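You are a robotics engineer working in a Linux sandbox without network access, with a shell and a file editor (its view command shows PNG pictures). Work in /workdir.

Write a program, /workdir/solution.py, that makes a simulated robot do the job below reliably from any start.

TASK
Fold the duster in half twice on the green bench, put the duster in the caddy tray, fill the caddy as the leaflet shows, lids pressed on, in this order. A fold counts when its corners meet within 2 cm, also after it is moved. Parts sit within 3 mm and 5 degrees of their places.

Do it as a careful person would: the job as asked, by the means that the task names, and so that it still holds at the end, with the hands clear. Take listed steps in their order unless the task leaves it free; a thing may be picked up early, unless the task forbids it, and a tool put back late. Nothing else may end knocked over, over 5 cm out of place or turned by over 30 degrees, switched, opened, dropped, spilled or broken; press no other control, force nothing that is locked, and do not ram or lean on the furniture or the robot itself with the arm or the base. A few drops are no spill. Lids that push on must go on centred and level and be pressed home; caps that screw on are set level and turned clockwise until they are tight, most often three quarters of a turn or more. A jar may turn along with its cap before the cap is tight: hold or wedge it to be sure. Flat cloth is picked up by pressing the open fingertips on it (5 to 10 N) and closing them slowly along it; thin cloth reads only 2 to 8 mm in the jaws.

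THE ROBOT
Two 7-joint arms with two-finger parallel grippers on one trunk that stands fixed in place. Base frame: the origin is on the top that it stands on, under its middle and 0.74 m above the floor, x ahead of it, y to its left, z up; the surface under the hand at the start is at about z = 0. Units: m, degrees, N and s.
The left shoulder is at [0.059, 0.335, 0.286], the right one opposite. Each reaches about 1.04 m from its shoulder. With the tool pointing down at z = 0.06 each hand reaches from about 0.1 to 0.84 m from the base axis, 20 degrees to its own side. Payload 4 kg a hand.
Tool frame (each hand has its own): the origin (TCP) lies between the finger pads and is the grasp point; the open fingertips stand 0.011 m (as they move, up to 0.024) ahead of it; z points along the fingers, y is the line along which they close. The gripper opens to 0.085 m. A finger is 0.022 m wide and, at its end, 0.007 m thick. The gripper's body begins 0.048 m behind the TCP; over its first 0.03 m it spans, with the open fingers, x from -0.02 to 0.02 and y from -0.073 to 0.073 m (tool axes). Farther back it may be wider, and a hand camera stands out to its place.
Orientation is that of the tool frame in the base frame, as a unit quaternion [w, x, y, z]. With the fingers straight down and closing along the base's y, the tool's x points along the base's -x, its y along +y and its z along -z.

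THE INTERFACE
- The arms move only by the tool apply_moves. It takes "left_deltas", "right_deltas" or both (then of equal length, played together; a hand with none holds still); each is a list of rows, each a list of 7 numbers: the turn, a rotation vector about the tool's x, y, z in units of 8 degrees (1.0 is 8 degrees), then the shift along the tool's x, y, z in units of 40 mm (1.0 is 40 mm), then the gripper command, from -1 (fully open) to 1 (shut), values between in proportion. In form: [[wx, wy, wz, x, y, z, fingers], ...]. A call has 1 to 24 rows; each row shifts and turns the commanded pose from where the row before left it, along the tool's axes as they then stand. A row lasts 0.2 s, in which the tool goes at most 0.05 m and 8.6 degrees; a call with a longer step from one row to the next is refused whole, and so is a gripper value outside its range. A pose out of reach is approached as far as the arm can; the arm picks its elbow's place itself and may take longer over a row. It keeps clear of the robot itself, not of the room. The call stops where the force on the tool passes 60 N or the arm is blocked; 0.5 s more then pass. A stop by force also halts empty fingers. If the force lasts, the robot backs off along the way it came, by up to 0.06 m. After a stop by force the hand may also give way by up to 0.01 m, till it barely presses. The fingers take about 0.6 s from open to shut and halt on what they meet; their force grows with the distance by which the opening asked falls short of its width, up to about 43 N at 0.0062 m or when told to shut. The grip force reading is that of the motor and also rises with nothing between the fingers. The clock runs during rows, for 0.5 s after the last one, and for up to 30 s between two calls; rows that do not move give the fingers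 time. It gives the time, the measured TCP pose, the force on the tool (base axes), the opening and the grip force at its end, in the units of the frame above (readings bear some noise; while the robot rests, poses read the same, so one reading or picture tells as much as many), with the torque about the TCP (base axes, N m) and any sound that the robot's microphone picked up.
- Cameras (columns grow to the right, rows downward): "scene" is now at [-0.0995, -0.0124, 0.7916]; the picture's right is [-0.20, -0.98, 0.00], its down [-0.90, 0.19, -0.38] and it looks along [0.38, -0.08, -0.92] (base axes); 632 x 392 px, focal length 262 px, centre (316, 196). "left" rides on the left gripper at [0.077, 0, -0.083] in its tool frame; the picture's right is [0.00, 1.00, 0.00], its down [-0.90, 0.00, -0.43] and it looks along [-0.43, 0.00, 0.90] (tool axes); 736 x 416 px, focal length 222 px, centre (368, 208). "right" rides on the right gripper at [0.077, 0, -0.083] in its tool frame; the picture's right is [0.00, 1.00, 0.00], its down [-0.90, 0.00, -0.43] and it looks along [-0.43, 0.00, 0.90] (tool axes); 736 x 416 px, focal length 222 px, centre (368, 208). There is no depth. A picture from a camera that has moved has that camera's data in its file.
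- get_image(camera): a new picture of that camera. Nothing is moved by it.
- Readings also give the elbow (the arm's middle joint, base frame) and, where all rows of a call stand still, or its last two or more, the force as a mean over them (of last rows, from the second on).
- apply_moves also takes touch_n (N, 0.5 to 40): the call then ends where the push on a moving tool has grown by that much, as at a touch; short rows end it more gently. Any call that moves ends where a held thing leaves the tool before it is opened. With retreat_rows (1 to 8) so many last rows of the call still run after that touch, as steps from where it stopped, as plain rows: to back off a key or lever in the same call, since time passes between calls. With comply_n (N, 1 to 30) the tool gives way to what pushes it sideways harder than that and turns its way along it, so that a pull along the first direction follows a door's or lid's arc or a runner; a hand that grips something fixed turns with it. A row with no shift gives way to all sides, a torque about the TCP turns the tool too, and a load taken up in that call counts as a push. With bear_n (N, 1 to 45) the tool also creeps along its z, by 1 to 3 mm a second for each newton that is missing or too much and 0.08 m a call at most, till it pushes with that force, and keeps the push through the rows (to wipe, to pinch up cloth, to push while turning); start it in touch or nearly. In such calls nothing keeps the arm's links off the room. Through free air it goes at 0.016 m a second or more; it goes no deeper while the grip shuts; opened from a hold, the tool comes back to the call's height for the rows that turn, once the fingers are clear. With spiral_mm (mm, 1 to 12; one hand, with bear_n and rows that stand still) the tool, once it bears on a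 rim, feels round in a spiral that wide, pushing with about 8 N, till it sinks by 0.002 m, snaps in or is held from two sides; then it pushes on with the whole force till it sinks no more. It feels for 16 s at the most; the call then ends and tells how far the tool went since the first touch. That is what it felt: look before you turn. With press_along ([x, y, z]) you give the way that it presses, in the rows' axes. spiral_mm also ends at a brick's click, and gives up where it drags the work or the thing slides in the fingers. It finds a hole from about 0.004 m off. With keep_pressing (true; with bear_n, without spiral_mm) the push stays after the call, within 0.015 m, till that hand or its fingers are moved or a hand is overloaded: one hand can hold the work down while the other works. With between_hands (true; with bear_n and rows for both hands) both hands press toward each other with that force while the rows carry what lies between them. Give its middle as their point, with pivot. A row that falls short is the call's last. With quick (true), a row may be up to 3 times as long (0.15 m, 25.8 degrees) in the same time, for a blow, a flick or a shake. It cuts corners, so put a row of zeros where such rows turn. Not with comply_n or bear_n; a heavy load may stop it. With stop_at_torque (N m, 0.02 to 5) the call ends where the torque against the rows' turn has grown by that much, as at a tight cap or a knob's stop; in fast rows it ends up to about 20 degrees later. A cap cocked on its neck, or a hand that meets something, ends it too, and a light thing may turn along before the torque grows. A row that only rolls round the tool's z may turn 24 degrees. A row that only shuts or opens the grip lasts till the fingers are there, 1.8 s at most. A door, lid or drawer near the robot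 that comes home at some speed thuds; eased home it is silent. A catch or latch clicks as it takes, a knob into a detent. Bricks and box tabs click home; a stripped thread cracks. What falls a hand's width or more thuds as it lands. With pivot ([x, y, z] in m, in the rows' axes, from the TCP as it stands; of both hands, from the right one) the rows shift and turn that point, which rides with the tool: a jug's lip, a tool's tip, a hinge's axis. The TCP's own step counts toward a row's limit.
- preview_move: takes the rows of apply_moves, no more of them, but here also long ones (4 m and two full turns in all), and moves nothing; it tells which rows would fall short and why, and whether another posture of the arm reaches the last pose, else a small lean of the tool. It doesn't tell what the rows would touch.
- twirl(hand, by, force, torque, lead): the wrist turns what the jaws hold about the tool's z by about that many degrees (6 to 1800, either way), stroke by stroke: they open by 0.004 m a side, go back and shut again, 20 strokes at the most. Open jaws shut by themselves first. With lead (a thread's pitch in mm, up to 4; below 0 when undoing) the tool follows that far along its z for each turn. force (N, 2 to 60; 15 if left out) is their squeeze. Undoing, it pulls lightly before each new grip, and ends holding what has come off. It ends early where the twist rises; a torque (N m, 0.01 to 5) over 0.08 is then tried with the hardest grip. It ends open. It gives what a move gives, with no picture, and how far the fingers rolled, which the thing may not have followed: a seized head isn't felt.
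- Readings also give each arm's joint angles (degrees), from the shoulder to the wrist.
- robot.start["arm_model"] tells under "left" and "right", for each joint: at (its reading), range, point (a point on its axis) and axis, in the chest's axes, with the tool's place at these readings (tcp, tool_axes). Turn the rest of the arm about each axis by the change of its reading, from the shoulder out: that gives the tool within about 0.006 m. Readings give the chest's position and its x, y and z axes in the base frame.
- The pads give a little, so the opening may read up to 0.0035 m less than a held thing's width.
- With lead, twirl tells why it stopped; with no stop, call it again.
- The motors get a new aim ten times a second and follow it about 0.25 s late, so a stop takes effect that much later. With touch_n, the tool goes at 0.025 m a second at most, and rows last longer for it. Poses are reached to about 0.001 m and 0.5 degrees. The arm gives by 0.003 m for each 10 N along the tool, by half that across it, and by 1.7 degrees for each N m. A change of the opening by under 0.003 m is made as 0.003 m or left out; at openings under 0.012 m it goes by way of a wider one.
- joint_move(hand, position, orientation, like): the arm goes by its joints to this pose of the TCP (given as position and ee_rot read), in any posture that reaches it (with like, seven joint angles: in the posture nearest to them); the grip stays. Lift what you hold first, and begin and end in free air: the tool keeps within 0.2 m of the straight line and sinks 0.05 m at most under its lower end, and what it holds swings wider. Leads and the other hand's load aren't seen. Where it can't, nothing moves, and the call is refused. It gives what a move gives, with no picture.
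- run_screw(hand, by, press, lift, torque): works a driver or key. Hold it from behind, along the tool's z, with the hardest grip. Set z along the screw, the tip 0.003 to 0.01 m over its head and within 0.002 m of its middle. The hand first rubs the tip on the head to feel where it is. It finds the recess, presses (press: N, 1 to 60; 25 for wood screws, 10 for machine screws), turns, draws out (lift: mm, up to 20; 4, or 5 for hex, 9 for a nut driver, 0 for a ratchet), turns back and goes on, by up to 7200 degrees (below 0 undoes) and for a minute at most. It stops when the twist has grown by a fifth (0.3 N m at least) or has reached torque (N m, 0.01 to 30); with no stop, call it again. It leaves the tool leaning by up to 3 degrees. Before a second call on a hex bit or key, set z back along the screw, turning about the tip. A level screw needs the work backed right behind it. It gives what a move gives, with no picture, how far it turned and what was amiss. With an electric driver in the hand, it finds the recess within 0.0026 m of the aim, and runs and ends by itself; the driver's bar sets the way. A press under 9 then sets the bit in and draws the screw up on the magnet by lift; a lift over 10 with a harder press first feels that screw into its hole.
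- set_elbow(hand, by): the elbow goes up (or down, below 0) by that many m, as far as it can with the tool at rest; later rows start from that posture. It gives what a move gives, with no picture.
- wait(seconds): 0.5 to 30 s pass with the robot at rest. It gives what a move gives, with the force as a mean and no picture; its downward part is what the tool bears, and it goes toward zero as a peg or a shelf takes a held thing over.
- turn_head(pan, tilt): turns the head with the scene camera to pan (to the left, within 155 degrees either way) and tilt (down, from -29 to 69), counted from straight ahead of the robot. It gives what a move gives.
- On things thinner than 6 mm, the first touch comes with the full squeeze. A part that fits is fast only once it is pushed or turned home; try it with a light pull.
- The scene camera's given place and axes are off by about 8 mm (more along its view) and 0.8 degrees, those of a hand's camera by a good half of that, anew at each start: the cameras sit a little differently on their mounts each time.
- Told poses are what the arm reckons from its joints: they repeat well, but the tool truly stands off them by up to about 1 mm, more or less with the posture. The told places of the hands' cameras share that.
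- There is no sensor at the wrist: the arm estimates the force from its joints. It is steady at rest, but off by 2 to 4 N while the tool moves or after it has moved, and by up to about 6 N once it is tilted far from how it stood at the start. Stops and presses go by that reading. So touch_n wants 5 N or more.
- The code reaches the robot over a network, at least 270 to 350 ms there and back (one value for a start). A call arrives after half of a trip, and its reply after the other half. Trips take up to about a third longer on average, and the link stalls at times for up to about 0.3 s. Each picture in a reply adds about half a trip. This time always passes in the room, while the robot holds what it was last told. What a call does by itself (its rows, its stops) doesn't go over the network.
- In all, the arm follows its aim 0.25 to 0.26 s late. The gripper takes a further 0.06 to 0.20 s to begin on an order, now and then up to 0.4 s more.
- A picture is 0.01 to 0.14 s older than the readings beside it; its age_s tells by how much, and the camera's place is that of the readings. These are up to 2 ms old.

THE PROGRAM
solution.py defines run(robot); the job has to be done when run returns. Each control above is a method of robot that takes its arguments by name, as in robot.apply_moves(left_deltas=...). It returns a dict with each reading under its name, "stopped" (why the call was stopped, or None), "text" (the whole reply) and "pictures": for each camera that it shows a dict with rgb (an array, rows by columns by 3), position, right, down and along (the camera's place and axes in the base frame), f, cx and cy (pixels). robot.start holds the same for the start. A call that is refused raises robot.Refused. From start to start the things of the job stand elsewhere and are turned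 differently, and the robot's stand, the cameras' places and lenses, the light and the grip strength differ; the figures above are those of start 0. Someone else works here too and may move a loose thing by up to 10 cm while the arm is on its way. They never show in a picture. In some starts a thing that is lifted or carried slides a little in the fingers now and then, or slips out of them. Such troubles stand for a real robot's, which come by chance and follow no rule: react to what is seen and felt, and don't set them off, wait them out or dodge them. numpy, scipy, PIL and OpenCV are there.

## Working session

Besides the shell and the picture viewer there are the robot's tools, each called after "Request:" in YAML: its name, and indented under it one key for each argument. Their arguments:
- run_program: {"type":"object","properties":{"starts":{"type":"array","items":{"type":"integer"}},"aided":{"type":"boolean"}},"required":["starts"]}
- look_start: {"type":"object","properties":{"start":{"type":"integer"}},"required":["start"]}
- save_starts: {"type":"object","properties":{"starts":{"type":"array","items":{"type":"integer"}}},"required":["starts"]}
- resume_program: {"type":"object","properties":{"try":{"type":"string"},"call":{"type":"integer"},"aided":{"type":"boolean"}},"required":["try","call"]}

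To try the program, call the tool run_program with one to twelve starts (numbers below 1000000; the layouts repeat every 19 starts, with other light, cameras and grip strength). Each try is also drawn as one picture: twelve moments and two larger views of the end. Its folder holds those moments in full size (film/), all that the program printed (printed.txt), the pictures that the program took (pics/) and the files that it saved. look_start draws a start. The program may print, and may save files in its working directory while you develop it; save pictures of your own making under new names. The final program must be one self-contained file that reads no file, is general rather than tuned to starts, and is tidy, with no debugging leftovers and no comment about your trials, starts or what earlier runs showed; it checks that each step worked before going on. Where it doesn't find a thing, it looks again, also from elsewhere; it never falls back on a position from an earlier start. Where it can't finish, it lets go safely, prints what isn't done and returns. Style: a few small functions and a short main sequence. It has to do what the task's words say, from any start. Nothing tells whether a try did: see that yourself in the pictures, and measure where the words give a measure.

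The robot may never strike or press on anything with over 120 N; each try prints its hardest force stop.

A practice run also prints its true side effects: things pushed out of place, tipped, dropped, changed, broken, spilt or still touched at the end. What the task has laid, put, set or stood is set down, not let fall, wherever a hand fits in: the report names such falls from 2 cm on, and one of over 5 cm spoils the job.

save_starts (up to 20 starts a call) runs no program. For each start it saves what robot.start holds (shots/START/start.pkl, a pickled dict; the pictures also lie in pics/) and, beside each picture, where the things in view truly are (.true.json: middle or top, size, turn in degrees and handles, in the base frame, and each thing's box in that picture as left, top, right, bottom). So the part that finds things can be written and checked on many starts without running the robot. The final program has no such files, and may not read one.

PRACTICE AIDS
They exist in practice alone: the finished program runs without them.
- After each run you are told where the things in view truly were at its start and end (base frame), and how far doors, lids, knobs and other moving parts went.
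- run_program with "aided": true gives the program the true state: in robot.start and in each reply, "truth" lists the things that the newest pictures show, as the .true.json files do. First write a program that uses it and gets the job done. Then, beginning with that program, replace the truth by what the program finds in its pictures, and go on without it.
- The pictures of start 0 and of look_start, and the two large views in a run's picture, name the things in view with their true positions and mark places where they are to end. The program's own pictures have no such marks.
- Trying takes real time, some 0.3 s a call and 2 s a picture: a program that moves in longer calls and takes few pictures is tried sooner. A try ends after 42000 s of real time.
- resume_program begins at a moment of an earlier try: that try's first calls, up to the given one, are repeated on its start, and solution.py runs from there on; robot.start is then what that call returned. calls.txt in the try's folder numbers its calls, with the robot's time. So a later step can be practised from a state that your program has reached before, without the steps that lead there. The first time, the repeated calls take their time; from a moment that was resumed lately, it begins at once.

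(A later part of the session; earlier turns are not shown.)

```bash
cd /workdir && for s in 44 46 51; do echo "== $s"; dev/cl.sh 029 $s 26 130; done
```

```text
== 44
VIEW 30 [366,520] [176,109,155,191] bl [39,10,15,1] w 25 hem 33 o.25 3-66 3h3 2-31
drag [424,444] [650,350]
VIEW 44 [504,444] [191,277,162,266] bl [18,36,10,11] w 26 hem 18 o.55 0-38 0h3 3h3 1h2
pinched 56 [.22,.37] [[28,-141,1],[-29,16,1],[199,-10,1],[245,-144,1]]
hung 0.150 0.244 -1 59 [.22,.33] [[12,-273,261],[-7,20,254],[-27,4,48],[50,-266,63]]
VIEW 69 [434,452] [278,255,295,241] bl [4,0,3,3] w 2 hem 5 o.82 off [6,42,2,2] z[1,1,1,1]
pinched 80 [.22,.48] [[-60,-271,1],[-59,18,1],[129,38,1],[146,-260,1]]
hung 83 [.22,.22] [[-198,-185,38],[14,18,36],[15,22,30],[-184,-194,28]]
laid 85 [.22,.22] [[-279,-103,12],[-75,108,3],[-71,111,1],[-281,-100,3]]
VIEW 93 L 2 [385,442] [147,297,148,288] bl [0,6,6,2] w 4 hem 8 o.51 GAP [5,9] z[12,3,1,3]
pinched 111 [.22,.33] [[-103,-85,8],[82,104,3],[98,110,2],[-107,-93,3]]
TROUBLE the fingers hold only one layer of the duster
VIEW 121 [390,440] [146,294,148,265] bl [2,10,11,1] w 7 hem 13 o.49 3-140 2-143 2h3 3h2
pinched 132 [.3,.96] [[-203,-166,3],[-18,15,3],[-4,29,3],[-207,-172,2]]
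hung 0.246 0.244 -1 135 [.3,.96] [[16,-255,242],[-6,-12,258],[-15,6,247],[-28,-150,85]]
VIEW 145 [384,447] o.41 0-42 2-80 2-15
drag [476,477] [650,560]
VIEW 160 [563,522] o.47 0-29 2-96
drag [519,372] [280,230]
VIEW 175 [383,350] o.51 0-29 2-61 1-38
drag [463,473] [650,560]
VIEW 190 [542,460] [309,117,278,136] bl [3,22,1,27] w 17 hem 16 o.43 0-30 0-71 2-64 1-29
drag [416,356] [260,350]
VIEW 204 [412,409] o.51 2-56 1-27 1-31 0-30
drag [505,551] [650,560]
VIEW 218 [524,465] [165,346,156,236] bl [21,6,46,14] w 27 hem 21 o.49 0h77 2-64 2-25 1-30 0-28
== 46
VIEW 30 [340,537] [177,108,167,162] bl [37,4,15,1] w 18 hem 41 o.25 3h3 2-40
drag [349,443] [650,350]
VIEW 44 [512,441] [170,268,218,244] bl [3,11,25,1] w 24 hem 10 o.58 0-39 0h4 3h3 1h2
pinched 56 [.24,.24] [[38,-148,1],[-29,10,1],[150,41,1],[238,-147,1]]
hung 0.150 0.244 -1 59 [.24,.2] [[23,-277,253],[-5,18,254],[-11,24,50],[37,-266,45]]
VIEW 69 [437,456] [285,254,295,246] bl [3,2,3,2] w 6 hem 6 o.85 off [27,42,0,2] z[2,1,1,3]
pinched 80 [.24,.24] [[-23,-282,1],[-58,11,1],[125,45,1],[169,-249,2]]
hung 83 [.24,.24] [[-193,-194,36],[14,12,35],[17,16,31],[-188,-195,27]]
laid 85 [.24,.24] [[-285,-102,2],[-76,108,4],[-71,109,4],[-284,-99,1]]
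VIEW 93 L 2 [383,442] [148,299,148,290] bl [2,6,5,2] w 2 hem 8 o.52 GAP [5,4] z[2,4,4,1]
pinched 111 [.52,.32] [[-109,-79,2],[77,106,4],[82,109,4],[-109,-76,1]]
hung 114 [.48,.32] [[-6,13,35],[7,16,32],[7,18,29],[-4,19,28]]
laid 116 [.48,.32] [[-133,25,5],[-121,27,1],[-133,26,1],[-135,26,3]]
VIEW 125 L 4 [343,316] [146,152,148,150] bl [2,3,4,3] w 1 hem 7 o.26 GAP 14 [[0,-1,5],[12,1,1],[0,0,1],[-2,0,3]]
laid 136 [.4] [[-94,148,28],[-84,152,26],[-94,152,26],[-96,150,26]]
VIEW 144 L 4 [433,86] [153,145,147,152] bl [1,4,6,10] w 5 hem 11 o.26 GAP 12 [[0,-4,27],[10,0,25],[0,0,26],[-2,-2,26]]
VIEW 160 [402,431] [231,154,213,122] bl [19,23,23,30] w 21 hem 52 o.34 3-64 2h3 3h2
drag [393,292] [420,230]
VIEW 175 [409,375] [274,123,246,140] bl [40,19,30,34] w 29 hem 50 o.36 3h2 2-115 2h2
pinched 186 [.28,.88] [[25,2,3],[80,-118,1],[76,-214,1],[-47,-23,1]]
hung 0.195 0.244 -1 189 [.24,.84] [[-21,26,186],[7,-210,228],[29,-259,251],[15,-44,162]]
VIEW 199 [365,471] [316,121,244,152] bl [31,10,27,2] w 21 hem 23 o.38 2h3
drag [361,301] [420,230]
VIEW 214 [394,395] [317,121,260,157] bl [36,12,15,1] w 24 hem 23 o.41 2-28 2-3 0h2
drag [478,299] [650,350]
VIEW 229 [499,398] [269,197,293,272] bl [1,7,5,16] w 10 hem 16 o.75 2h3 2-27 0h4 3-85
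== 51
VIEW 33 [452,515] [49,147,199,168] bl [1,10,20,38] w 19 hem 47 o.21 3h3 2-94 1-5
drag [481,427] [650,350]
VIEW 48 [533,458] [192,276,143,256] bl [7,31,26,3] w 22 hem 11 o.5 0h3 3h2 1h1
pinched 59 [.23,.44] [[5,-156,1],[-25,17,1],[157,-96,1],[207,-190,1]]
hung 0.150 0.244 -1 62 [.23,.23] [[28,-271,255],[-2,14,253],[-37,7,50],[45,-263,55]]
VIEW 72 [439,457] [281,254,294,247] bl [3,0,2,2] w 2 hem 13 o.84 off [31,42,1,2] z[1,1,1,3]
pinched 83 [.23,.23] [[-49,-284,1],[-64,9,1],[127,40,1],[157,-255,3]]
hung 86 [.23,.23] [[-193,-193,36],[10,17,37],[14,24,30],[-186,-194,26]]
laid 88 [.23,.23] [[-284,-104,2],[-76,105,3],[-71,109,1],[-284,-99,1]]
VIEW 96 L 2 [383,392] [147,299,148,290] bl [1,5,6,3] w 3 hem 8 o.51 GAP [7,5] z[2,3,1,1]
pinched 114 [.68,.32] [[-109,-84,2],[75,102,3],[80,108,1],[-110,-81,1]]
hung 117 [.4,.32] [[-15,16,32],[12,11,37],[6,19,25],[-3,21,28]]
laid 119 [.36,.32] [[-132,25,4],[-118,15,1],[-133,25,1],[-134,26,3]]
VIEW 128 L 4 [344,316] [145,150,148,151] bl [2,1,5,3] w 1 hem 8 o.26 GAP 20 [[1,0,4],[16,-10,1],[0,0,1],[0,1,3]]
laid 139 [.4] [[-100,142,23],[-87,148,19],[-102,145,19],[-102,144,21]]
VIEW 147 L 4 [431,82] [152,150,146,150] bl [2,7,6,8] w 3 hem 11 o.26 GAP 16 [[2,-3,23],[15,3,19],[0,0,19],[0,-1,21]]
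VIEW 163 [447,493] [155,138,112,164] bl [17,11,6,9] w 10 hem 11 o.23 GAP 69 [[-22,19,3],[40,-12,1],[0,0,1],[-14,-12,29]]
drag [466,395] [650,350]
VIEW 178 [603,419] [157,138,107,171] bl [17,10,7,8] w 9 hem 14 o.24 GAP 68 [[-13,12,3],[55,6,2],[0,0,1],[7,-17,24]]
drag [578,514] [650,560]
VIEW 193 [654,473] [174,127,135,161] bl [28,14,25,9] w 20 hem 11 o.25 2h3 1-88 0-100
drag [577,418] [420,230]
VIEW 208 [487,280] [180,131,120,169] bl [29,14,13,9] w 20 hem 11 o.26 2h3 1-93 0-102
drag [477,381] [650,560]
VIEW 223 [649,474] [177,130,137,161] bl [25,16,26,7] w 19 hem 12 o.26 2h3 1-90 0-101
drag [564,424] [420,230]
```

```bash
cd /workdir && for s in 41 56 48; do echo "== $s"; dev/cl.sh 029 $s 24 130; done;  for s in 38 45 54; do echo "== $s"; dev/cl.sh 029 $s 44 130 | grep "VIEW"; done
```

```text
== 41
VIEW 35 [347,521] [138,144,178,163] bl [27,8,57,1] w 28 hem 37 o.23 3h2 2-31 1-52
drag [402,448] [650,350]
VIEW 50 [489,436] [193,276,148,280] bl [17,36,15,5] w 25 hem 21 o.53 0-39 0h3 3-56 3h2 1h1
pinched 61 [.36,.2] [[2,-150,1],[-24,19,1],[180,-54,1],[239,-143,1]]
hung 0.150 0.244 -1 64 [.32,.2] [[-13,-269,268],[-9,17,254],[-21,31,65],[13,-250,58]]
VIEW 74 [422,456] [292,252,291,256] bl [0,14,2,3] w 9 hem 4 o.87 off [11,17,3,3] z[1,1,1,1]
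pinched 85 [.24,.36] [[-98,-279,1],[-116,-5,2],[129,36,1],[153,-260,1]]
hung 88 [.24,.24] [[-201,-188,31],[7,16,35],[12,18,26],[-196,-190,26]]
laid 90 [.24,.24] [[-287,-103,3],[-77,102,3],[-78,108,1],[-286,-102,1]]
VIEW 101 L 2 [382,441] [149,295,144,294] bl [1,5,1,1] w 2 hem 6 o.51 GAP [6,3] z[3,3,1,1]
pinched 120 [.43,.48] [[-109,-79,3],[80,104,3],[79,110,1],[-108,-78,1]]
hung 123 [.43,.43] [[-7,22,34],[7,14,31],[5,24,28],[-6,21,29]]
laid 125 [.41,.43] [[-132,28,6],[-120,27,1],[-130,31,3],[-132,29,5]]
VIEW 134 L 4 [319,319] [146,151,147,149] bl [2,3,3,1] w 1 hem 6 o.26 GAP 13 [[-2,-3,6],[10,-4,1],[0,0,3],[-2,-2,5]]
laid 146 [.41] [[-102,145,24],[-92,151,19],[-100,149,21],[-102,147,23]]
VIEW 155 L 4 [379,86] [150,150,148,148] bl [2,4,7,5] w 3 hem 10 o.26 GAP 12 [[-1,-5,24],[8,1,19],[0,0,21],[-2,-3,23]]
VIEW 171 [445,501] [145,108,117,221] bl [26,10,10,2] w 26 hem 5 o.24 GAP 80 [[-25,12,1],[51,36,1],[0,0,1],[-8,-5,1]]
drag [464,389] [650,350]
VIEW 186 [538,434] [116,186,130,267] bl [2,14,11,11] w 12 hem 4 o.3 2-136 0-28
drag [435,509] [260,350]
VIEW 201 [411,360] [91,277,140,295] bl [1,3,22,8] w 11 hem 10 o.38 0-64 2-81 0-29
drag [557,333] [650,560]
VIEW 221 [534,495] [261,127,310,107] bl [5,19,20,4] w 9 hem 10 o.38 0-28 2-71
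drag [400,415] [420,230]
== 56
VIEW 33 [342,502] [26,158,182,163] bl [4,1,14,16] w 20 hem 47 o.2 3h2 2-117
drag [394,419] [650,350]
VIEW 48 [510,422] [192,168,191,277] bl [16,11,5,11] w 18 hem 37 o.43 0-30 2-55 3h3 1-26
drag [420,343] [280,230]
VIEW 63 [370,315] [223,126,225,277] bl [16,8,1,16] w 14 hem 36 o.46 0-30 2-54 3h2 1-27
drag [293,449] [280,560]
VIEW 78 [333,413] [272,125,255,272] bl [12,28,1,15] w 17 hem 37 o.51 0h4 2-57 3h3 1-27
pinched 89 [.65,.19] [[-55,-218,1],[-28,1,1],[107,-192,16],[159,-230,1]]
hung 0.202 0.224 -1 94 [.59,.19] [[33,-237,248],[-13,-9,250],[-26,9,43],[43,-248,55]]
VIEW 104 [442,451] [249,251,284,255] bl [1,4,9,5] w 13 hem 4 o.77 0-43 3h2 2h3 1-49
pinched 115 [.25,.25] [[-123,-282,1],[-155,-43,1],[22,29,1],[53,-257,1]]
hung 0.245 0.244 1 117 [.25,.25] [[35,-273,53],[21,-18,50],[2,22,250],[30,-259,248]]
VIEW 127 [521,449] [258,252,292,245] bl [3,1,4,1] w 5 hem 7 o.79 0h2 2-40 1-29
drag [412,296] [280,230]
VIEW 142 [406,360] [278,251,295,250] bl [1,20,3,2] w 14 hem 6 o.83 off [4,51,39,28] z[1,1,2,2]
drag [540,502] [650,560]
VIEW 157 [507,439] [269,253,300,245] bl [1,12,6,2] w 8 hem 5 o.82 off [3,42,43,40] z[1,1,2,2]
pinched 168 [.65,.43] [[-61,-243,11],[-12,-18,1],[153,13,2],[110,-279,2]]
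hung 0.230 0.244 -1 171 [.4,.19] [[28,-249,248],[4,-20,271],[-9,30,52],[31,-259,57]]
VIEW 181 [437,460] [282,256,297,254] bl [1,14,4,5] w 6 hem 4 o.84 off [38,49,3,1] z[2,2,1,1]
pinched 192 [.25,.31] [[-38,-274,3],[-68,-25,1],[128,40,1],[156,-255,1]]
hung 195 [.19,.19] [[-189,-191,37],[-5,-7,41],[11,23,28],[-191,-190,29]]
laid 197 [.25,.19] [[-284,-98,3],[-89,79,3],[-75,111,2],[-284,-98,1]]
VIEW 205 L 2 [384,441] [146,295,147,294] bl [2,4,3,2] w 2 hem 10 o.52 GAP [35,2] z[3,3,2,1]
== 48
VIEW 31 [444,509] [41,158,204,174] bl [0,9,18,38] w 20 hem 25 o.22 3h3 2-83 1-48 1-21
drag [470,423] [650,350]
VIEW 45 [523,456] [186,232,206,243] bl [2,11,35,0] w 28 hem 15 o.54 0h4 3h2 1h2
pinched 56 [.25,.68] [[27,-173,1],[-28,16,1],[146,-65,1],[201,-191,1]]
hung 0.150 0.244 -1 59 [.25,.15] [[-12,-270,262],[-3,17,252],[-14,15,45],[48,-265,52]]
VIEW 69 [433,448] [283,247,293,283] bl [2,1,1,3] w 8 hem 4 o.88 off [8,35,2,0] z[1,1,6,2]
pinched 80 [.25,.25] [[-107,-282,1],[-63,5,1],[128,34,7],[149,-259,2]]
hung 83 [.25,.25] [[-197,-188,33],[9,20,36],[16,19,29],[-185,-188,26]]
laid 85 [.25,.25] [[-285,-104,3],[-78,106,3],[-75,109,1],[-281,-102,1]]
VIEW 93 L 2 [383,389] [298,150,289,147] bl [4,5,2,0] w 2 hem 7 o.51 GAP [5,4] z[3,2,1,1]
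pinched 111 [.25,.59] [[-106,-84,2],[77,105,3],[90,113,1],[-107,-93,1]]
TROUBLE the fingers hold only one layer of the duster
VIEW 121 [387,388] [295,150,267,148] bl [12,10,1,1] w 5 hem 12 o.49 3-137 2-143 2h3
drag [536,431] [650,560]
VIEW 136 L 2 [519,488] [296,145,295,148] bl [6,1,4,7] w 3 hem 11 o.51 GAP [11,11] z[2,3,1,1]
drag [479,327] [280,230]
VIEW 151 L 2 [372,348] [143,295,148,293] bl [3,4,3,3] w 2 hem 10 o.52 GAP [11,5] z[2,3,1,1]
pinched 169 [.68,.56] [[-117,-32,2],[91,81,3],[99,86,1],[-123,-42,1]]
hung 171 [.37,.56] [[-10,36,52],[5,21,44],[-2,27,32],[-5,24,31]]
laid 173 [.37,.53] [[-115,39,2],[-108,28,1],[-130,32,1],[-132,31,4]]
VIEW 182 L 4 [347,322] [145,166,150,148] bl [5,11,6,4] w 2 hem 17 o.27 GAP 25 [[16,7,2],[23,-4,1],[0,0,1],[-2,-1,4]]
laid 193 [.31] [[-122,121,23],[-119,132,19],[-140,118,23],[-137,113,27]]
VIEW 201 L 4 [417,76] [153,167,150,148] bl [3,14,5,7] w 11 hem 18 o.28 GAP 26 [[17,3,23],[20,14,19],[0,0,23],[2,-4,26]]
== 38
VIEW 30 [378,525] [167,107,157,171] bl [32,1,15,0] w 17 hem 41 o.25 0-23 3h2 2-52
VIEW 46 [509,448] [197,280,174,263] bl [15,26,28,5] w 23 hem 14 o.58 0h4 3h2 1h3
VIEW 70 [429,454] [287,248,293,245] bl [2,7,2,2] w 5 hem 6 o.83 off [34,44,1,1] z[1,1,1,1]
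VIEW 94 L 2 [384,391] [150,295,144,292] bl [1,6,2,1] w 3 hem 6 o.52 GAP [5,4] z[3,3,1,1]
VIEW 126 L 4 [346,317] [147,151,145,151] bl [3,4,2,4] w 1 hem 6 o.27 GAP 17 [[2,1,5],[16,2,1],[0,0,2],[0,-1,4]]
VIEW 145 L 4 [426,82] [147,158,146,147] bl [2,3,5,5] w 4 hem 9 o.27 GAP 12 [[5,-1,25],[11,2,19],[0,0,21],[0,-1,23]]
== 45
VIEW 32 [422,461] [213,95,130,204] bl [68,8,12,6] w 23 hem 38 o.25 3h2 2-50
VIEW 47 [513,422] [190,272,156,261] bl [13,32,30,2] w 24 hem 10 o.52 1h2 0h3 3h2 3-35
VIEW 71 [443,449] [285,253,292,252] bl [2,2,2,3] w 3 hem 5 o.84 off [38,16,3,2] z[1,1,1,2]
VIEW 95 L 2 [385,387] [294,149,293,147] bl [4,4,3,3] w 3 hem 4 o.52 GAP [2,3] z[3,3,1,1]
VIEW 127 L 4 [346,317] [147,151,148,150] bl [3,3,3,3] w 1 hem 6 o.27 GAP 15 [[-1,-1,4],[14,0,1],[0,0,1],[-1,-3,3]]
VIEW 146 L 4 [427,85] [146,157,148,148] bl [2,3,4,4] w 4 hem 9 o.27 GAP 12 [[2,-3,24],[11,2,19],[0,0,20],[0,-3,22]]
== 54
VIEW 29 [372,499] [34,169,188,151] bl [2,1,28,12] w 18 hem 42 o.2 3h2 2-113
VIEW 43 [525,430] [166,269,146,249] bl [2,11,25,1] w 16 hem 23 o.46 0h3 3-67 3h2 2-55
VIEW 59 [404,338] [278,289,151,263] bl [24,9,21,8] w 17 hem 21 o.65 0h2 2-27 1-26
VIEW 74 [520,443] [240,285,261,290] bl [5,3,7,3] w 3 hem 5 o.85 off [3,34,39,4] z[1,1,1,1]
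VIEW 100 [441,466] [254,252,302,258] bl [1,8,9,5] w 14 hem 4 o.8 0-42 3h2 2h3 1-42
VIEW 123 [526,451] [294,254,290,282] bl [4,4,1,9] w 5 hem 4 o.91 off [2,4,19,5] z[1,6,1,1]
VIEW 147 [438,453] [286,253,294,254] bl [2,4,3,4] w 3 hem 5 o.84 off [44,22,1,0] z[1,1,1,1]
VIEW 171 L 2 [384,390] [148,299,149,293] bl [2,3,8,2] w 3 hem 7 o.51 GAP [28,5] z[3,23,3,1]
VIEW 203 L 4 [343,318] [147,152,146,151] bl [3,2,3,3] w 2 hem 6 o.26 GAP 50 [[-1,1,3],[40,-28,1],[0,0,1],[-1,-1,2]]
VIEW 222 L 4 [423,80] [155,155,147,148] bl [2,11,5,4] w 2 hem 13 o.27 GAP 15 [[2,-2,23],[11,8,19],[0,0,19],[0,-2,21]]
```

```bash
cd /workdir && cat > dev/t_press.py <<'E'
import sys,glob,pickle,numpy as np; sys.path.insert(0,'/workdir/dev')
from rec import calls
from scipy.spatial.transform import Rotation as R
for run in sorted(sum([glob.glob(f'runs/{r}_start*') for r in sys.argv[1:]],[])):
    C=calls(run); out=[]; st=None
    for i,(n,kw,d) in enumerate(C):
        if n=='apply_moves' and kw.get('bear_n') and 'right_deltas' not in kw and kw['left_deltas'][0][6]<.5 and kw['left_deltas'][-1][6]==1 and st['right_grip_width']<.012:
            def low(d):
                w,x,y,z=d['left_ee_rot']; M=R.from_quat([x,y,z,w]).as_matrix(); return 1000*(d['left_position'][2]+M[2,2]*.0245-.011*abs(M[2,0]))
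            e=C[i+1][2]; out.append(f"F{kw['bear_n']} z0 {low(st):.1f} z {low(d):.1f} {low(e):.1f} f0 {st['left_wrist_force'][2]} f {d['left_wrist_force'][2]} w {e['left_grip_width']*1000:.1f} r {e['right_grip_width']*1000:.1f} dt {d['time_s']-st['time_s']:.1f}")
        if 'left_position' in d: st=d
    if out: print(run[5:],' | '.join(out[:2]))
E
python3 dev/t_press.py 027 028 029
```

```text
027_start3 F5 z0 3.0 z 1.4 1.4 f0 0.0 f 4.1 w 5.5 r 4.4 dt 8.7 | F5 z0 3.9 z 3.3 3.2 f0 1.0 f 4.9 w 7.2 r 4.7 dt 3.2
027_start8 F5 z0 3.3 z 1.4 1.4 f0 -0.7 f 6.5 w 3.9 r 5.1 dt 5.2
027_start9 F5 z0 3.9 z 1.8 1.8 f0 0.6 f 4.4 w 2.4 r 3.2 dt 3.2
028_start0 F5 z0 3.3 z 1.6 1.6 f0 0.4 f 3.7 w 4.5 r 2.6 dt 4.6
028_start1 F5 z0 3.1 z 1.6 1.6 f0 -0.2 f 4.9 w 6.7 r 2.3 dt 8.6
028_start12 F5 z0 3.8 z 1.7 1.7 f0 -1.1 f 4.6 w 6.5 r 5.9 dt 9.6
028_start13 F5 z0 3.0 z 1.6 1.6 f0 2.8 f 5.0 w 2.9 r 1.9 dt 9.9
028_start14 F5 z0 4.2 z 1.4 1.4 f0 -0.3 f 5.9 w 4.4 r 3.2 dt 5.3
028_start15 F5 z0 3.8 z 1.0 1.0 f0 0.3 f 5.3 w 4.4 r 4.4 dt 4.1
028_start16 F5 z0 2.8 z 0.8 0.8 f0 -0.5 f 3.3 w 4.0 r 2.1 dt 4.3
028_start17 F5 z0 3.7 z 1.2 1.2 f0 1.6 f 4.9 w 5.3 r 5.3 dt 9.8
028_start18 F5 z0 3.0 z 1.0 1.0 f0 3.0 f 5.5 w 5.3 r 2.8 dt 10.7
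028_start2 F5 z0 3.4 z 1.8 1.8 f0 1.1 f 5.4 w 3.5 r 4.8 dt 5.1
028_start4 F5 z0 3.3 z 1.2 1.2 f0 0.0 f 5.1 w 6.8 r 3.0 dt 8.5
028_start5 F5 z0 4.2 z 1.2 1.2 f0 2.0 f 5.2 w 5.2 r 5.2 dt 4.4
029_start38 F5 z0 3.8 z 2.3 2.3 f0 1.8 f 4.5 w 4.5 r 3.2 dt 9.6
029_start39 F5 z0 4.4 z 1.6 1.6 f0 0.0 f 5.4 w 5.7 r 5.2 dt 9.8
029_start41 F5 z0 4.9 z 1.3 1.3 f0 -0.9 f 6.9 w 4.3 r 4.8 dt 4.6
029_start44 F5 z0 4.2 z 1.6 1.7 f0 2.5 f 3.6 w 2.2 r 3.3 dt 9.6
029_start45 F5 z0 4.4 z 1.3 1.3 f0 0.8 f 6.0 w 4.0 r 2.7 dt 5.1
029_start46 F5 z0 3.8 z 1.7 1.7 f0 1.0 f 4.2 w 5.2 r 3.2 dt 9.0
029_start47 F5 z0 3.8 z 1.2 1.2 f0 -0.1 f 5.7 w 5.7 r 3.2 dt 9.8
029_start48 F5 z0 3.4 z 1.7 1.7 f0 2.6 f 4.5 w 2.5 r 5.9 dt 9.8 | F5 z0 3.8 z 3.2 3.2 f0 0.9 f 5.0 w 6.8 r 5.6 dt 9.2
029_start49 F5 z0 4.3 z 1.4 1.4 f0 0.0 f 5.4 w 5.3 r 4.7 dt 8.7
029_start51 F5 z0 4.6 z 3.8 3.8 f0 2.3 f 4.6 w 6.8 r 3.2 dt 9.9
029_start54 F5 z0 4.0 z 1.6 1.6 f0 1.0 f 4.9 w 4.4 r 4.8 dt 5.0
029_start56 F5 z0 3.5 z 1.6 1.6 f0 0.9 f 4.9 w 6.5 r 4.7 dt 10.0
```

```bash
cd /workdir && wc -l src/*.py && cat src/85_cloth.py
```

```text
  119 src/10_geom.py
  117 src/20_arm.py
  247 src/30_rig.py
  122 src/40_see.py
  141 src/45_shape.py
   82 src/50_caddy.py
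  156 src/55_parts.py
  134 src/60_plan.py
  151 src/70_fill.py
  150 src/80_cloth_see.py
  355 src/85_cloth.py
   68 src/90_main.py
 1842 total


# ---------------------------------------------------------------- handling the duster

TRAY = np.array([0, 0.079, 0.018])    # the middle of the tray's floor on the caddy


def beside(rig, x, y):
    """A place on the bench: x ahead of the robot, y to the left of the caddy's middle."""
    return np.array([x, rig.room.board[1, 3] + y, 0])


def over_tray(rig, points):
    return (np.abs(apply(inv(rig.room.caddy), points) - TRAY)[..., :2] < 0.099).all()


def stand_back(rig, y):
    rig.travel("right", pose(apply(rig.room.board, (-0.04, y, 0.2)), downward(-120)))


def stand_aside(rig):
    rig.travel("left", pose(beside(rig, 0.42, 0.5) + 0.25 * Z, downward(250, 25)))


def overview(rig, middle):
    """Look at the whole duster from two places above it."""
    stand_back(rig, min(0.05, middle[1] - rig.room.board[1, 3] - 0.33))
    rig.jaws({"left": FULL_OPEN})
    for _ in range(3):
        spots = [level(middle, 0.25) + (-0.025, y, 0) for y in (-0.06, 0.06)]
        pictures = []
        for spot in sorted(spots, key=lambda spot: norm(spot - rig.tool("left")[:3, 3])):
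            rig.travel("left", pose(np.maximum(spot, (0.3, -1, 0)), downward(200, -15)))
            pictures.append(look(rig, "left"))
        view = TopView(pictures, middle)
        if over_tray(rig, view.middle):
            view = TopView(pictures, middle, height=0.022)
        if view.whole:
            return view
        middle = view.middle
    raise Trouble("the duster is partly hidden")


def holding(rig, holds, square=False):
    """Poses for a series of holds. The hands keep their slants, so they do not twist the cloth that they grip."""
    stances, shortfall = rig.stances(holds, square)
    if shortfall > 0.015:
        raise NoRoom("the hands have no room there")
    return stances


def upright(rig, tips, yaws, square=False):
    """The poses that put the fingertips of the left hand, or of both, on these points from above."""
    return holding(rig, [{hand: (tip, yaw, 0, 0) for hand, tip, yaw in zip(HANDS, tips, yaws)}], square)[0]


def abreast(middle, height, line, tilt=0):
    """A hold for both hands at the ends of a line from the right one to the left one. Close together, both cameras stand outside.

    A tilt moves the wrists to the right of that line."""
    left, right = level(middle, height) + np.outer([0.5, -0.5], line)
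    if norm(line) > 0.135:
        return {"left": (left, bearing(line) + 180, 3, -tilt), "right": (right, bearing(line) + 180, -3, -tilt)}
    return {"left": (left, bearing(line) + 180, 6, -tilt), "right": (right, bearing(line), 6, tilt)}


def tips_of(rig, hands=HANDS):
    return np.array([apply(rig.tool(h), Z * fingertip(0)) for h in hands])


def carry(rig, stances, speed=0.1):
    """Move through these poses, and make sure that the cloth is still held."""
    rig.glide({h: [s[h] for s in stances] for h in stances[0]}, speed)
    if min(rig.width(h) for h in stances[0]) < 0.0008:
        raise Trouble("the duster is not in the fingers")


def come_down(rig, view, grips, onward, opening):
    """Bring the fingertips down on the cloth, unless it has moved since it was seen."""
    low = {h: shifted(f, Z * (0.005 + 0.011 * abs(f[2, 0]))) for h, f in grips.items()}
    rig.jaws(dict.fromkeys(grips, min(opening, 0.025)))
    apart = {h: 0.03 * unit(level(f[:3, 3] - np.mean(list(grips.values()), axis=0)[:3, 3])) for h, f in grips.items()}
    rig.line_up({h: [shifted(low[h], 0.05 * Z + apart[h]), low[h], *(s[h] for s in onward)] for h in grips})
    hand = min(grips)
    close = TopView([look(rig, hand)], apply(grips[hand], Z * fingertip(0)), 0.04)
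    agreement = np.mean((view.at(view.mask, close.points(np.argwhere(close.seen))) > 0.5) == close.mask[close.seen])
    log('  agree', round(agreement, 2))
    if agreement < 0.75:
        raise Trouble("the duster has moved")
    rig.jaws(dict.fromkeys(grips, opening))
    rig.glide({h: [low[h] @ pose(Z * (fingertip(0) - fingertip(opening)))] for h in grips}, 0.08)


def shut_on(rig, hands, force, goals=None):
    """Press the fingertips on the cloth and close them slowly along it; the hands may meanwhile move to given poses."""
    start, count = rig.command(hands[0]), round(rig.opening[hands[0]] / 0.0045)
    rows = {h: np.c_[np.zeros((count + 4, 6)), np.r_[np.full(3, start), np.linspace(start, 1, count), 1]] for h in hands}
    for hand in goals or ():
        move = inv(rig.tool(hand)) @ goals[hand]
        rows[hand][4:-1, :6] = np.r_[Rotation.from_matrix(move[:3, :3]).as_rotvec(degrees=True) / 8, move[:3, 3] / 0.04] / (count - 1)
    rig.opening.update(dict.fromkeys(hands, 0))
    with suppress(Slipped):    # layers that shift between the closing fingers
        rig.play(rows, bear_n=force)
    rig.play(dict.fromkeys(hands, [[0] * 6 + [1]]))
    log('  shut', rig.robot.n, [(rig.width(h), round(angle_between(rig.tool(h)[:3, 2], -Z))) for h in hands])
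    if min(rig.width(h) for h in hands) < 0.0008:
        raise Trouble("the fingers closed on nothing")


def pinch(rig, view, grips, onward):
    """Bring the open fingertips down to the cloth and take hold of it."""
    come_down(rig, view, grips, onward, 0.045)
    shut_on(rig, list(grips), 8)
    cnote(rig, 'pinched', grips)


def release(rig, stances, opening=0.016):
    """Open the fingers a little and move them off the cloth through these poses."""
    rig.jaws(dict.fromkeys(stances[0], opening), 3)
    try:
        rig.glide({h: [s[h] for s in stances] for h in stances[0]}, 0.05)
    except Slipped:    # cloth that still leant on a finger
        rig.glide({h: [s[h] for s in stances[-2:]] for h in stances[0]}, 0.05)


def stepped(stance, *steps):
    return [{hand: shifted(frame, step) for hand, frame in stance.items()} for step in steps]


def drag_along(rig, view, spot, goal):
    """Press the shut fingertips on the cloth and draw it along the bench."""
    yaw = (bearing(spot - view.middle) - 35) % 180 + 125
    start, end = (upright(rig, [level(p, 0.001)], [yaw]) for p in (spot, goal))
    come_down(rig, view, start, [end], 0)
    rig.play({"left": [[0] * 6 + [1]] * 6}, bear_n=8)
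    rig.glide({"left": [end["left"]]}, 0.09, bear_n=8)
    cnote(rig, 'slid', ['left'])
    rig.glide({"left": [shifted(rig.tool("left"), 0.07 * Z)]}, 0.08)
    return level(goal) + 0.13 * unit(level(view.middle - goal))


def draw_out(rig, view):
    """Draw the duster along by a corner, away from where it is tucked under, which rolls that out. A heap is drawn away from the robot."""
    moves, folds, heaped = [], view.folds(), view.area < 0.35 * SIDE ** 2
    for goal in (beside(rig, *place) for place in ((0.65, 0.35), (0.65, 0.56), (0.28, 0.56), (0.26, 0.35), (0.28, 0.23), (0.42, 0.23))):
        furthest = view.corner_towards(unit(level(goal - view.middle)))
        for corner, worth in [(c, 1 + 0.6 * c.hemmed) for c in view.corners] + [(furthest, 0.3)]:
            way = level(goal - corner.point)
            outward = np.interp(angle_between(way, corner.point - view.middle), [50 + 30 * heaped, 90], [1, 0])
            gain = 50 + np.maximum(-folds @ unit(way), 0).sum() + 300 * heaped * unit(way)[0]
            moves.append((worth * outward * gain * min(norm(way), 0.24), corner, goal))
    for _, corner, goal in sorted(moves, key=lambda move: -move[0]):
        spot = corner.point + 0.014 * unit(corner.sides.sum(axis=0))
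        if ground(rig, spot[None])[0] == 0:
            with suppress(NoRoom):
                log('  drag', mm(corner.point[:2] - beside(rig, 0, 0)[:2]), mm(goal[:2] - beside(rig, 0, 0)[:2]))
                return drag_along(rig, view, spot, goal)
    raise NoRoom("the duster is out of reach")


def fetch(rig, view):
    """Take the duster wherever there is most room for the fingers, and bring it to the open bench."""
    spots = view.points(np.argwhere(grown(view.mask, -12))[::50])
    spots[:, 2] = ground(rig, spots) + 0.04
    spot = spots[np.argmax(rig.gaps(spots[:, None] * [1, 1, 0] + 0.05 * Z, 0) - 0.05 * norm(level(view.middle) - spots))]
    above, *moves = holding(rig, [{"left": (tip, 200, 0, 0)} for tip in (
        spot, level(spot, 0.25), beside(rig, 0.4, 0.4) + 0.25 * Z, beside(rig, 0.42, 0.54) + 0.015 * Z)])
    rig.jaws({"left": 0.04})
    rig.travel("left", above["left"], *(move["left"] for move in moves))
    rig.glide({"left": [shifted(above["left"], -0.055 * Z)]}, 0.02, touch_n=6)
    shut_on(rig, ["left"], 8)
    carry(rig, moves)
    release(rig, stepped(moves[-1], 0.06 * Z), 0.025)
    return beside(rig, 0.41, 0.47)


def neighbours(view, hems):
    """Pairs of corners, for the left and the right hand, that seem to end one edge and show so many hems; the handiest first."""
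    pairs = []
    for left, right in itertools.permutations(view.corners, 2):
        line, shown = left.point - right.point, sum((left.hemmed, right.hemmed))
        (a, a_in), (b, b_in) = left.sides_by(-line), right.sides_by(line)
        if (0.13 < norm(line) < 0.31 and -10 < bearing(line) < 150 and max(angle_between([a, -b], -line)) < 40 and a_in @ b_in > 0
                and shown >= hems):
            tucked = np.abs(view.folds() @ unit(line)).sum() - np.maximum(view.folds() @ unit(a_in + b_in), 0).sum()
            pairs.append((abs(bearing(line) - 90) / 50 + tucked / 150 - 0.2 * a_in[0] - shown - 3 * norm(line), left, right))
    return [pair[1:] for pair in sorted(pairs, key=lambda pair: pair[0])]


def stretch(rig, held, widest):
    """Part the hands until the cloth between them is taut; gives a span that is just short of that."""
    if not rig.glide({h: [frame] for h, frame in held(widest).items()}, 0.02, touch_n=7):
        return widest
    span = norm(np.subtract(*tips_of(rig))) - 0.008
    carry(rig, [held(span)])
    return span


def spread(rig, view, left, right):
    """Hang the duster up by two corners and lay it out flat. A pinch leaves a crease, so it is made well inside the edge."""
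    line, flap = left.point - right.point, 0.045
    sides = np.array([left.sides_by(-line), right.sides_by(line)])
    tips = np.array([level(left.point), level(right.point)]) + 0.02 * sides[:, 0] + flap * sides[:, 1]
    yaws = [bearing(line) + (bearing(side) - bearing(line) + 90) % 180 + 90 for side in sides[:, 0]]
    way = heading(5) * np.sign(np.cross(line, sides[:, 1].sum(axis=0))[2])
    start, length, first = beside(rig, 0.475, 0.455) - 0.17 * way, SIDE - flap - 0.015, max(norm(tips[0] - tips[1]), 0.15)

    def held(span, gone=0, height=length + 0.05):
        return holding(rig, [abreast(start + gone * way, height, span * heading(95))])[0]

    def down(span):
        path = ((0.005, length + 0.01), (0.04, length - 0.015), (0.08, length - 0.045), (0.27, 0.035), (0.315, 0.012))
        return [held(span, *point) for point in path]

    up = [upright(rig, tips + 0.04 * Z, yaws), *holding(rig, [abreast((tips.mean(axis=0) + start) / 2, 0.19, first * unit(unit(line) + Y))]), held(first)]
    pinch(rig, view, upright(rig, tips, yaws, square=True), [*up, held(0.244), *down(0.244)])
    carry(rig, up, 0.12)
    span = stretch(rig, held, 0.244) if first < 0.235 else 0.244
    cnote(rig, f'hung {first:.3f} {span:.3f} {way[0]:.0f}', HANDS)
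    carry(rig, down(span))
    release(rig, stepped(down(span)[-1], 0.05 * Z), 0.025)
    return start + 0.195 * way


def loosen(rig, view, hems):
    """Get the duster to lie more open than it does."""
    for pair in neighbours(view, hems):
        with suppress(NoRoom):
            return spread(rig, view, *pair)
        log('  no room')
    return draw_out(rig, view)


def halving(rig, tips, end, angle):
    """Poses that grip the cloth at both ends of a line across its middle, lift it, lay it down on its side, and leave it.

    It lands at a slant and is dragged to its end, so that its layers stay taut."""
    middle, line, back = tips.mean(axis=0), tips[0] - tips[1], heading(angle + 90)
    start, trail = end + 0.19 * back, ((0.19, 0.165, 17), (0.18, 0.142, 17), (0.125, 0.12, 17), (0.095, 0.096, 25), (0.04, 0.04, 35), (0, 0.013, 35))
    grips, *moves = holding(rig, [abreast(middle, 0, line), abreast(middle, 0.05, line), abreast((middle + start) / 2, 0.17, line, 8),
                                  abreast(start, 0.17, norm(line) * unit(unit(line) + heading(angle)), 17),
                                  *(abreast(end + left * back, height, norm(line) * heading(angle), tilt) for left, height, tilt in trail)], square=True)
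    log('  leans', [round(np.degrees(np.arcsin(f[:3, 2] @ unit(line)))) for f in grips.values()])
    return grips, moves[:4], moves[4:], stepped(moves[-1], -0.022 * back, 0.02 * Z - 0.022 * back, 0.06 * Z)


def lay(rig, up, down, off):
    carry(rig, up)
    cnote(rig, 'hung', HANDS)
    carry(rig, down, 0.08)
    cnote(rig, 'laid', HANDS)
    release(rig, off)


def fold_once(rig, view, ends):
    """Fold the duster in half: pick it up by both ends of its middle line, and lay it down on its side."""
    end = np.minimum(beside(rig, 0.425, 0.4), (1, 0.243, 0))
    grips, up, down, off = halving(rig, ends + np.outer([-0.02, 0.02], unit(ends[0] - ends[1])), end, 45)
    pinch(rig, view, grips, up + down + off)
    lay(rig, up, down, off)
    return end + 0.06 * heading(120)


def fold_again(rig, view):
    """Fold the doubled duster across. Lifting its crease raises both layers into a ridge for the other hand."""
    ends = (view.quad + np.roll(view.quad, -1, axis=0))[np.argsort(view.size)[2:]] / 2
    ends, end = ends[np.argsort(ends @ view.folds().sum(axis=0))], beside(rig, (rig.room.board[0, 3] + 0.39) / 2, 0.31)
    grips, up, down, off = halving(rig, ends + np.outer([-0.025, 0.012], unit(ends[0] - ends[1])), end, 88)
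    come_down(rig, view, grips, up + down + off, 0.045)
    rig.glide({"left": [shifted(rig.tool("left"), 0.04 * Z)]}, 0.08)
    shut_on(rig, ["right"], 8)
    rig.jaws({"left": 0.04})
    for hand, height in (("right", 0.03), ("right", 0.003), ("left", 0.005)):
        rig.glide({hand: [shifted(grips[hand], height * Z)]}, 0.05)
    shut_on(rig, ["left"], 5)
    cnote(rig, 'pinched', HANDS)
    if rig.width("left") < 0.0031 or rig.width("right") < 0.0022:
        raise Trouble("the fingers hold only one layer of the duster")
    lay(rig, up, down, off)
    return end + 0.06 * heading(170)


def stow(rig, view):
    """Draw the folded duster into the tray by the corner at which all its layers are joined."""
    corner = view.quad[np.argmax(view.quad @ view.folds().sum(axis=0))]
    way = unit(level(corner - view.middle))

    def held(point, height, angle, tilt):
        return {"right": (level(point, height), angle + 270, 0, -tilt)}

    path = (-0.095, 0.18, 0.09, -70, 20), (-0.07, 0.085, 0.09, -65, 25), (0.01, 0.038, 0.06, -40, 28), (0.055, 0.021, 0.031, -44, 25)
    grip, shut, *moves = holding(rig, [held(corner - 0.009 * way, 0, bearing(way), 5), held(corner - 0.027 * way, 0.005, bearing(way), 15),
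                                       held(corner, 0.03, bearing(way), 15),
                                       *(held(apply(rig.room.caddy, (x, y, 0)), *rest) for x, y, *rest in path)], square=True)
    off = stepped(moves[-1], 0.008 * heading(-45), 0.012 * heading(-45) + 0.02 * Z, 0.06 * Z)
    stand_aside(rig)
    come_down(rig, view, grip, moves + off, 0.042)
    shut_on(rig, ["right"], 5, shut)
    carry(rig, moves[:3], 0.08)
    carry(rig, moves[3:], 0.07)
    cnote(rig, 'laid', ["right"], 'right')
    release(rig, off)
    return apply(rig.room.caddy, TRAY)


def put_down(rig):
    """Lower whatever the fingers still hold, and let go of it."""
    with suppress(Trouble):
        if hands := [h for h in HANDS if rig.opening[h] == 0 and rig.width(h) > 0.0008]:
            if (drop := tips_of(rig, hands)[:, 2].min() - 0.012) > 0.003:
                rig.glide({h: [shifted(rig.tool(h), -drop * Z)] for h in hands}, 0.025, touch_n=6)
    for hand in HANDS:
        let_go(rig, hand)


def advance(rig, view, hems):
    """Take the next step with the duster, going by how it lies. Gives where it should be afterwards."""
    if ground(rig, view.middle[None])[0] == 0:
        with suppress(NoRoom):
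            if view.layers == 4:
                return stow(rig, view)
            if view.layers == 2:
                return fold_again(rig, view)
            if (ends := view.middle_line()) is not None:
                return fold_once(rig, view, ends)
        with suppress(NoRoom):
            return loosen(rig, view, hems)
    return fetch(rig, view)


def spot_duster(rig):
    """Roughly where the duster is, by the head's camera."""
    for pan in (None, 25, -25, 60, -60):
        if pan:
            rig.state = rig.robot.turn_head(pan=pan, tilt=66)
        with suppress(Trouble):
            return TopView([look(rig, "scene")], beside(rig, 0.42, 0.1), 0.65).middle
    raise Trouble("the duster is not in view")


def do_duster(rig, middle):
    """Spread the duster, fold it twice and put it in the tray; what is seen to have gone wrong is done again."""
    for attempt in range(30):
        try:
            middle, view = None, overview(rig, spot_duster(rig) if middle is None else middle)
            vnote(rig, view)
            if view.layers == 4 and over_tray(rig, view.quad):
                return
            middle = view.middle
            middle = advance(rig, view, hems=1 if attempt % 4 == 3 else 2)
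        except Trouble as trouble:
            log('TROUBLE', trouble)
            print(f"duster: {trouble}; trying again")
            put_down(rig)
    raise Trouble("the duster is not folded and in the tray")
```

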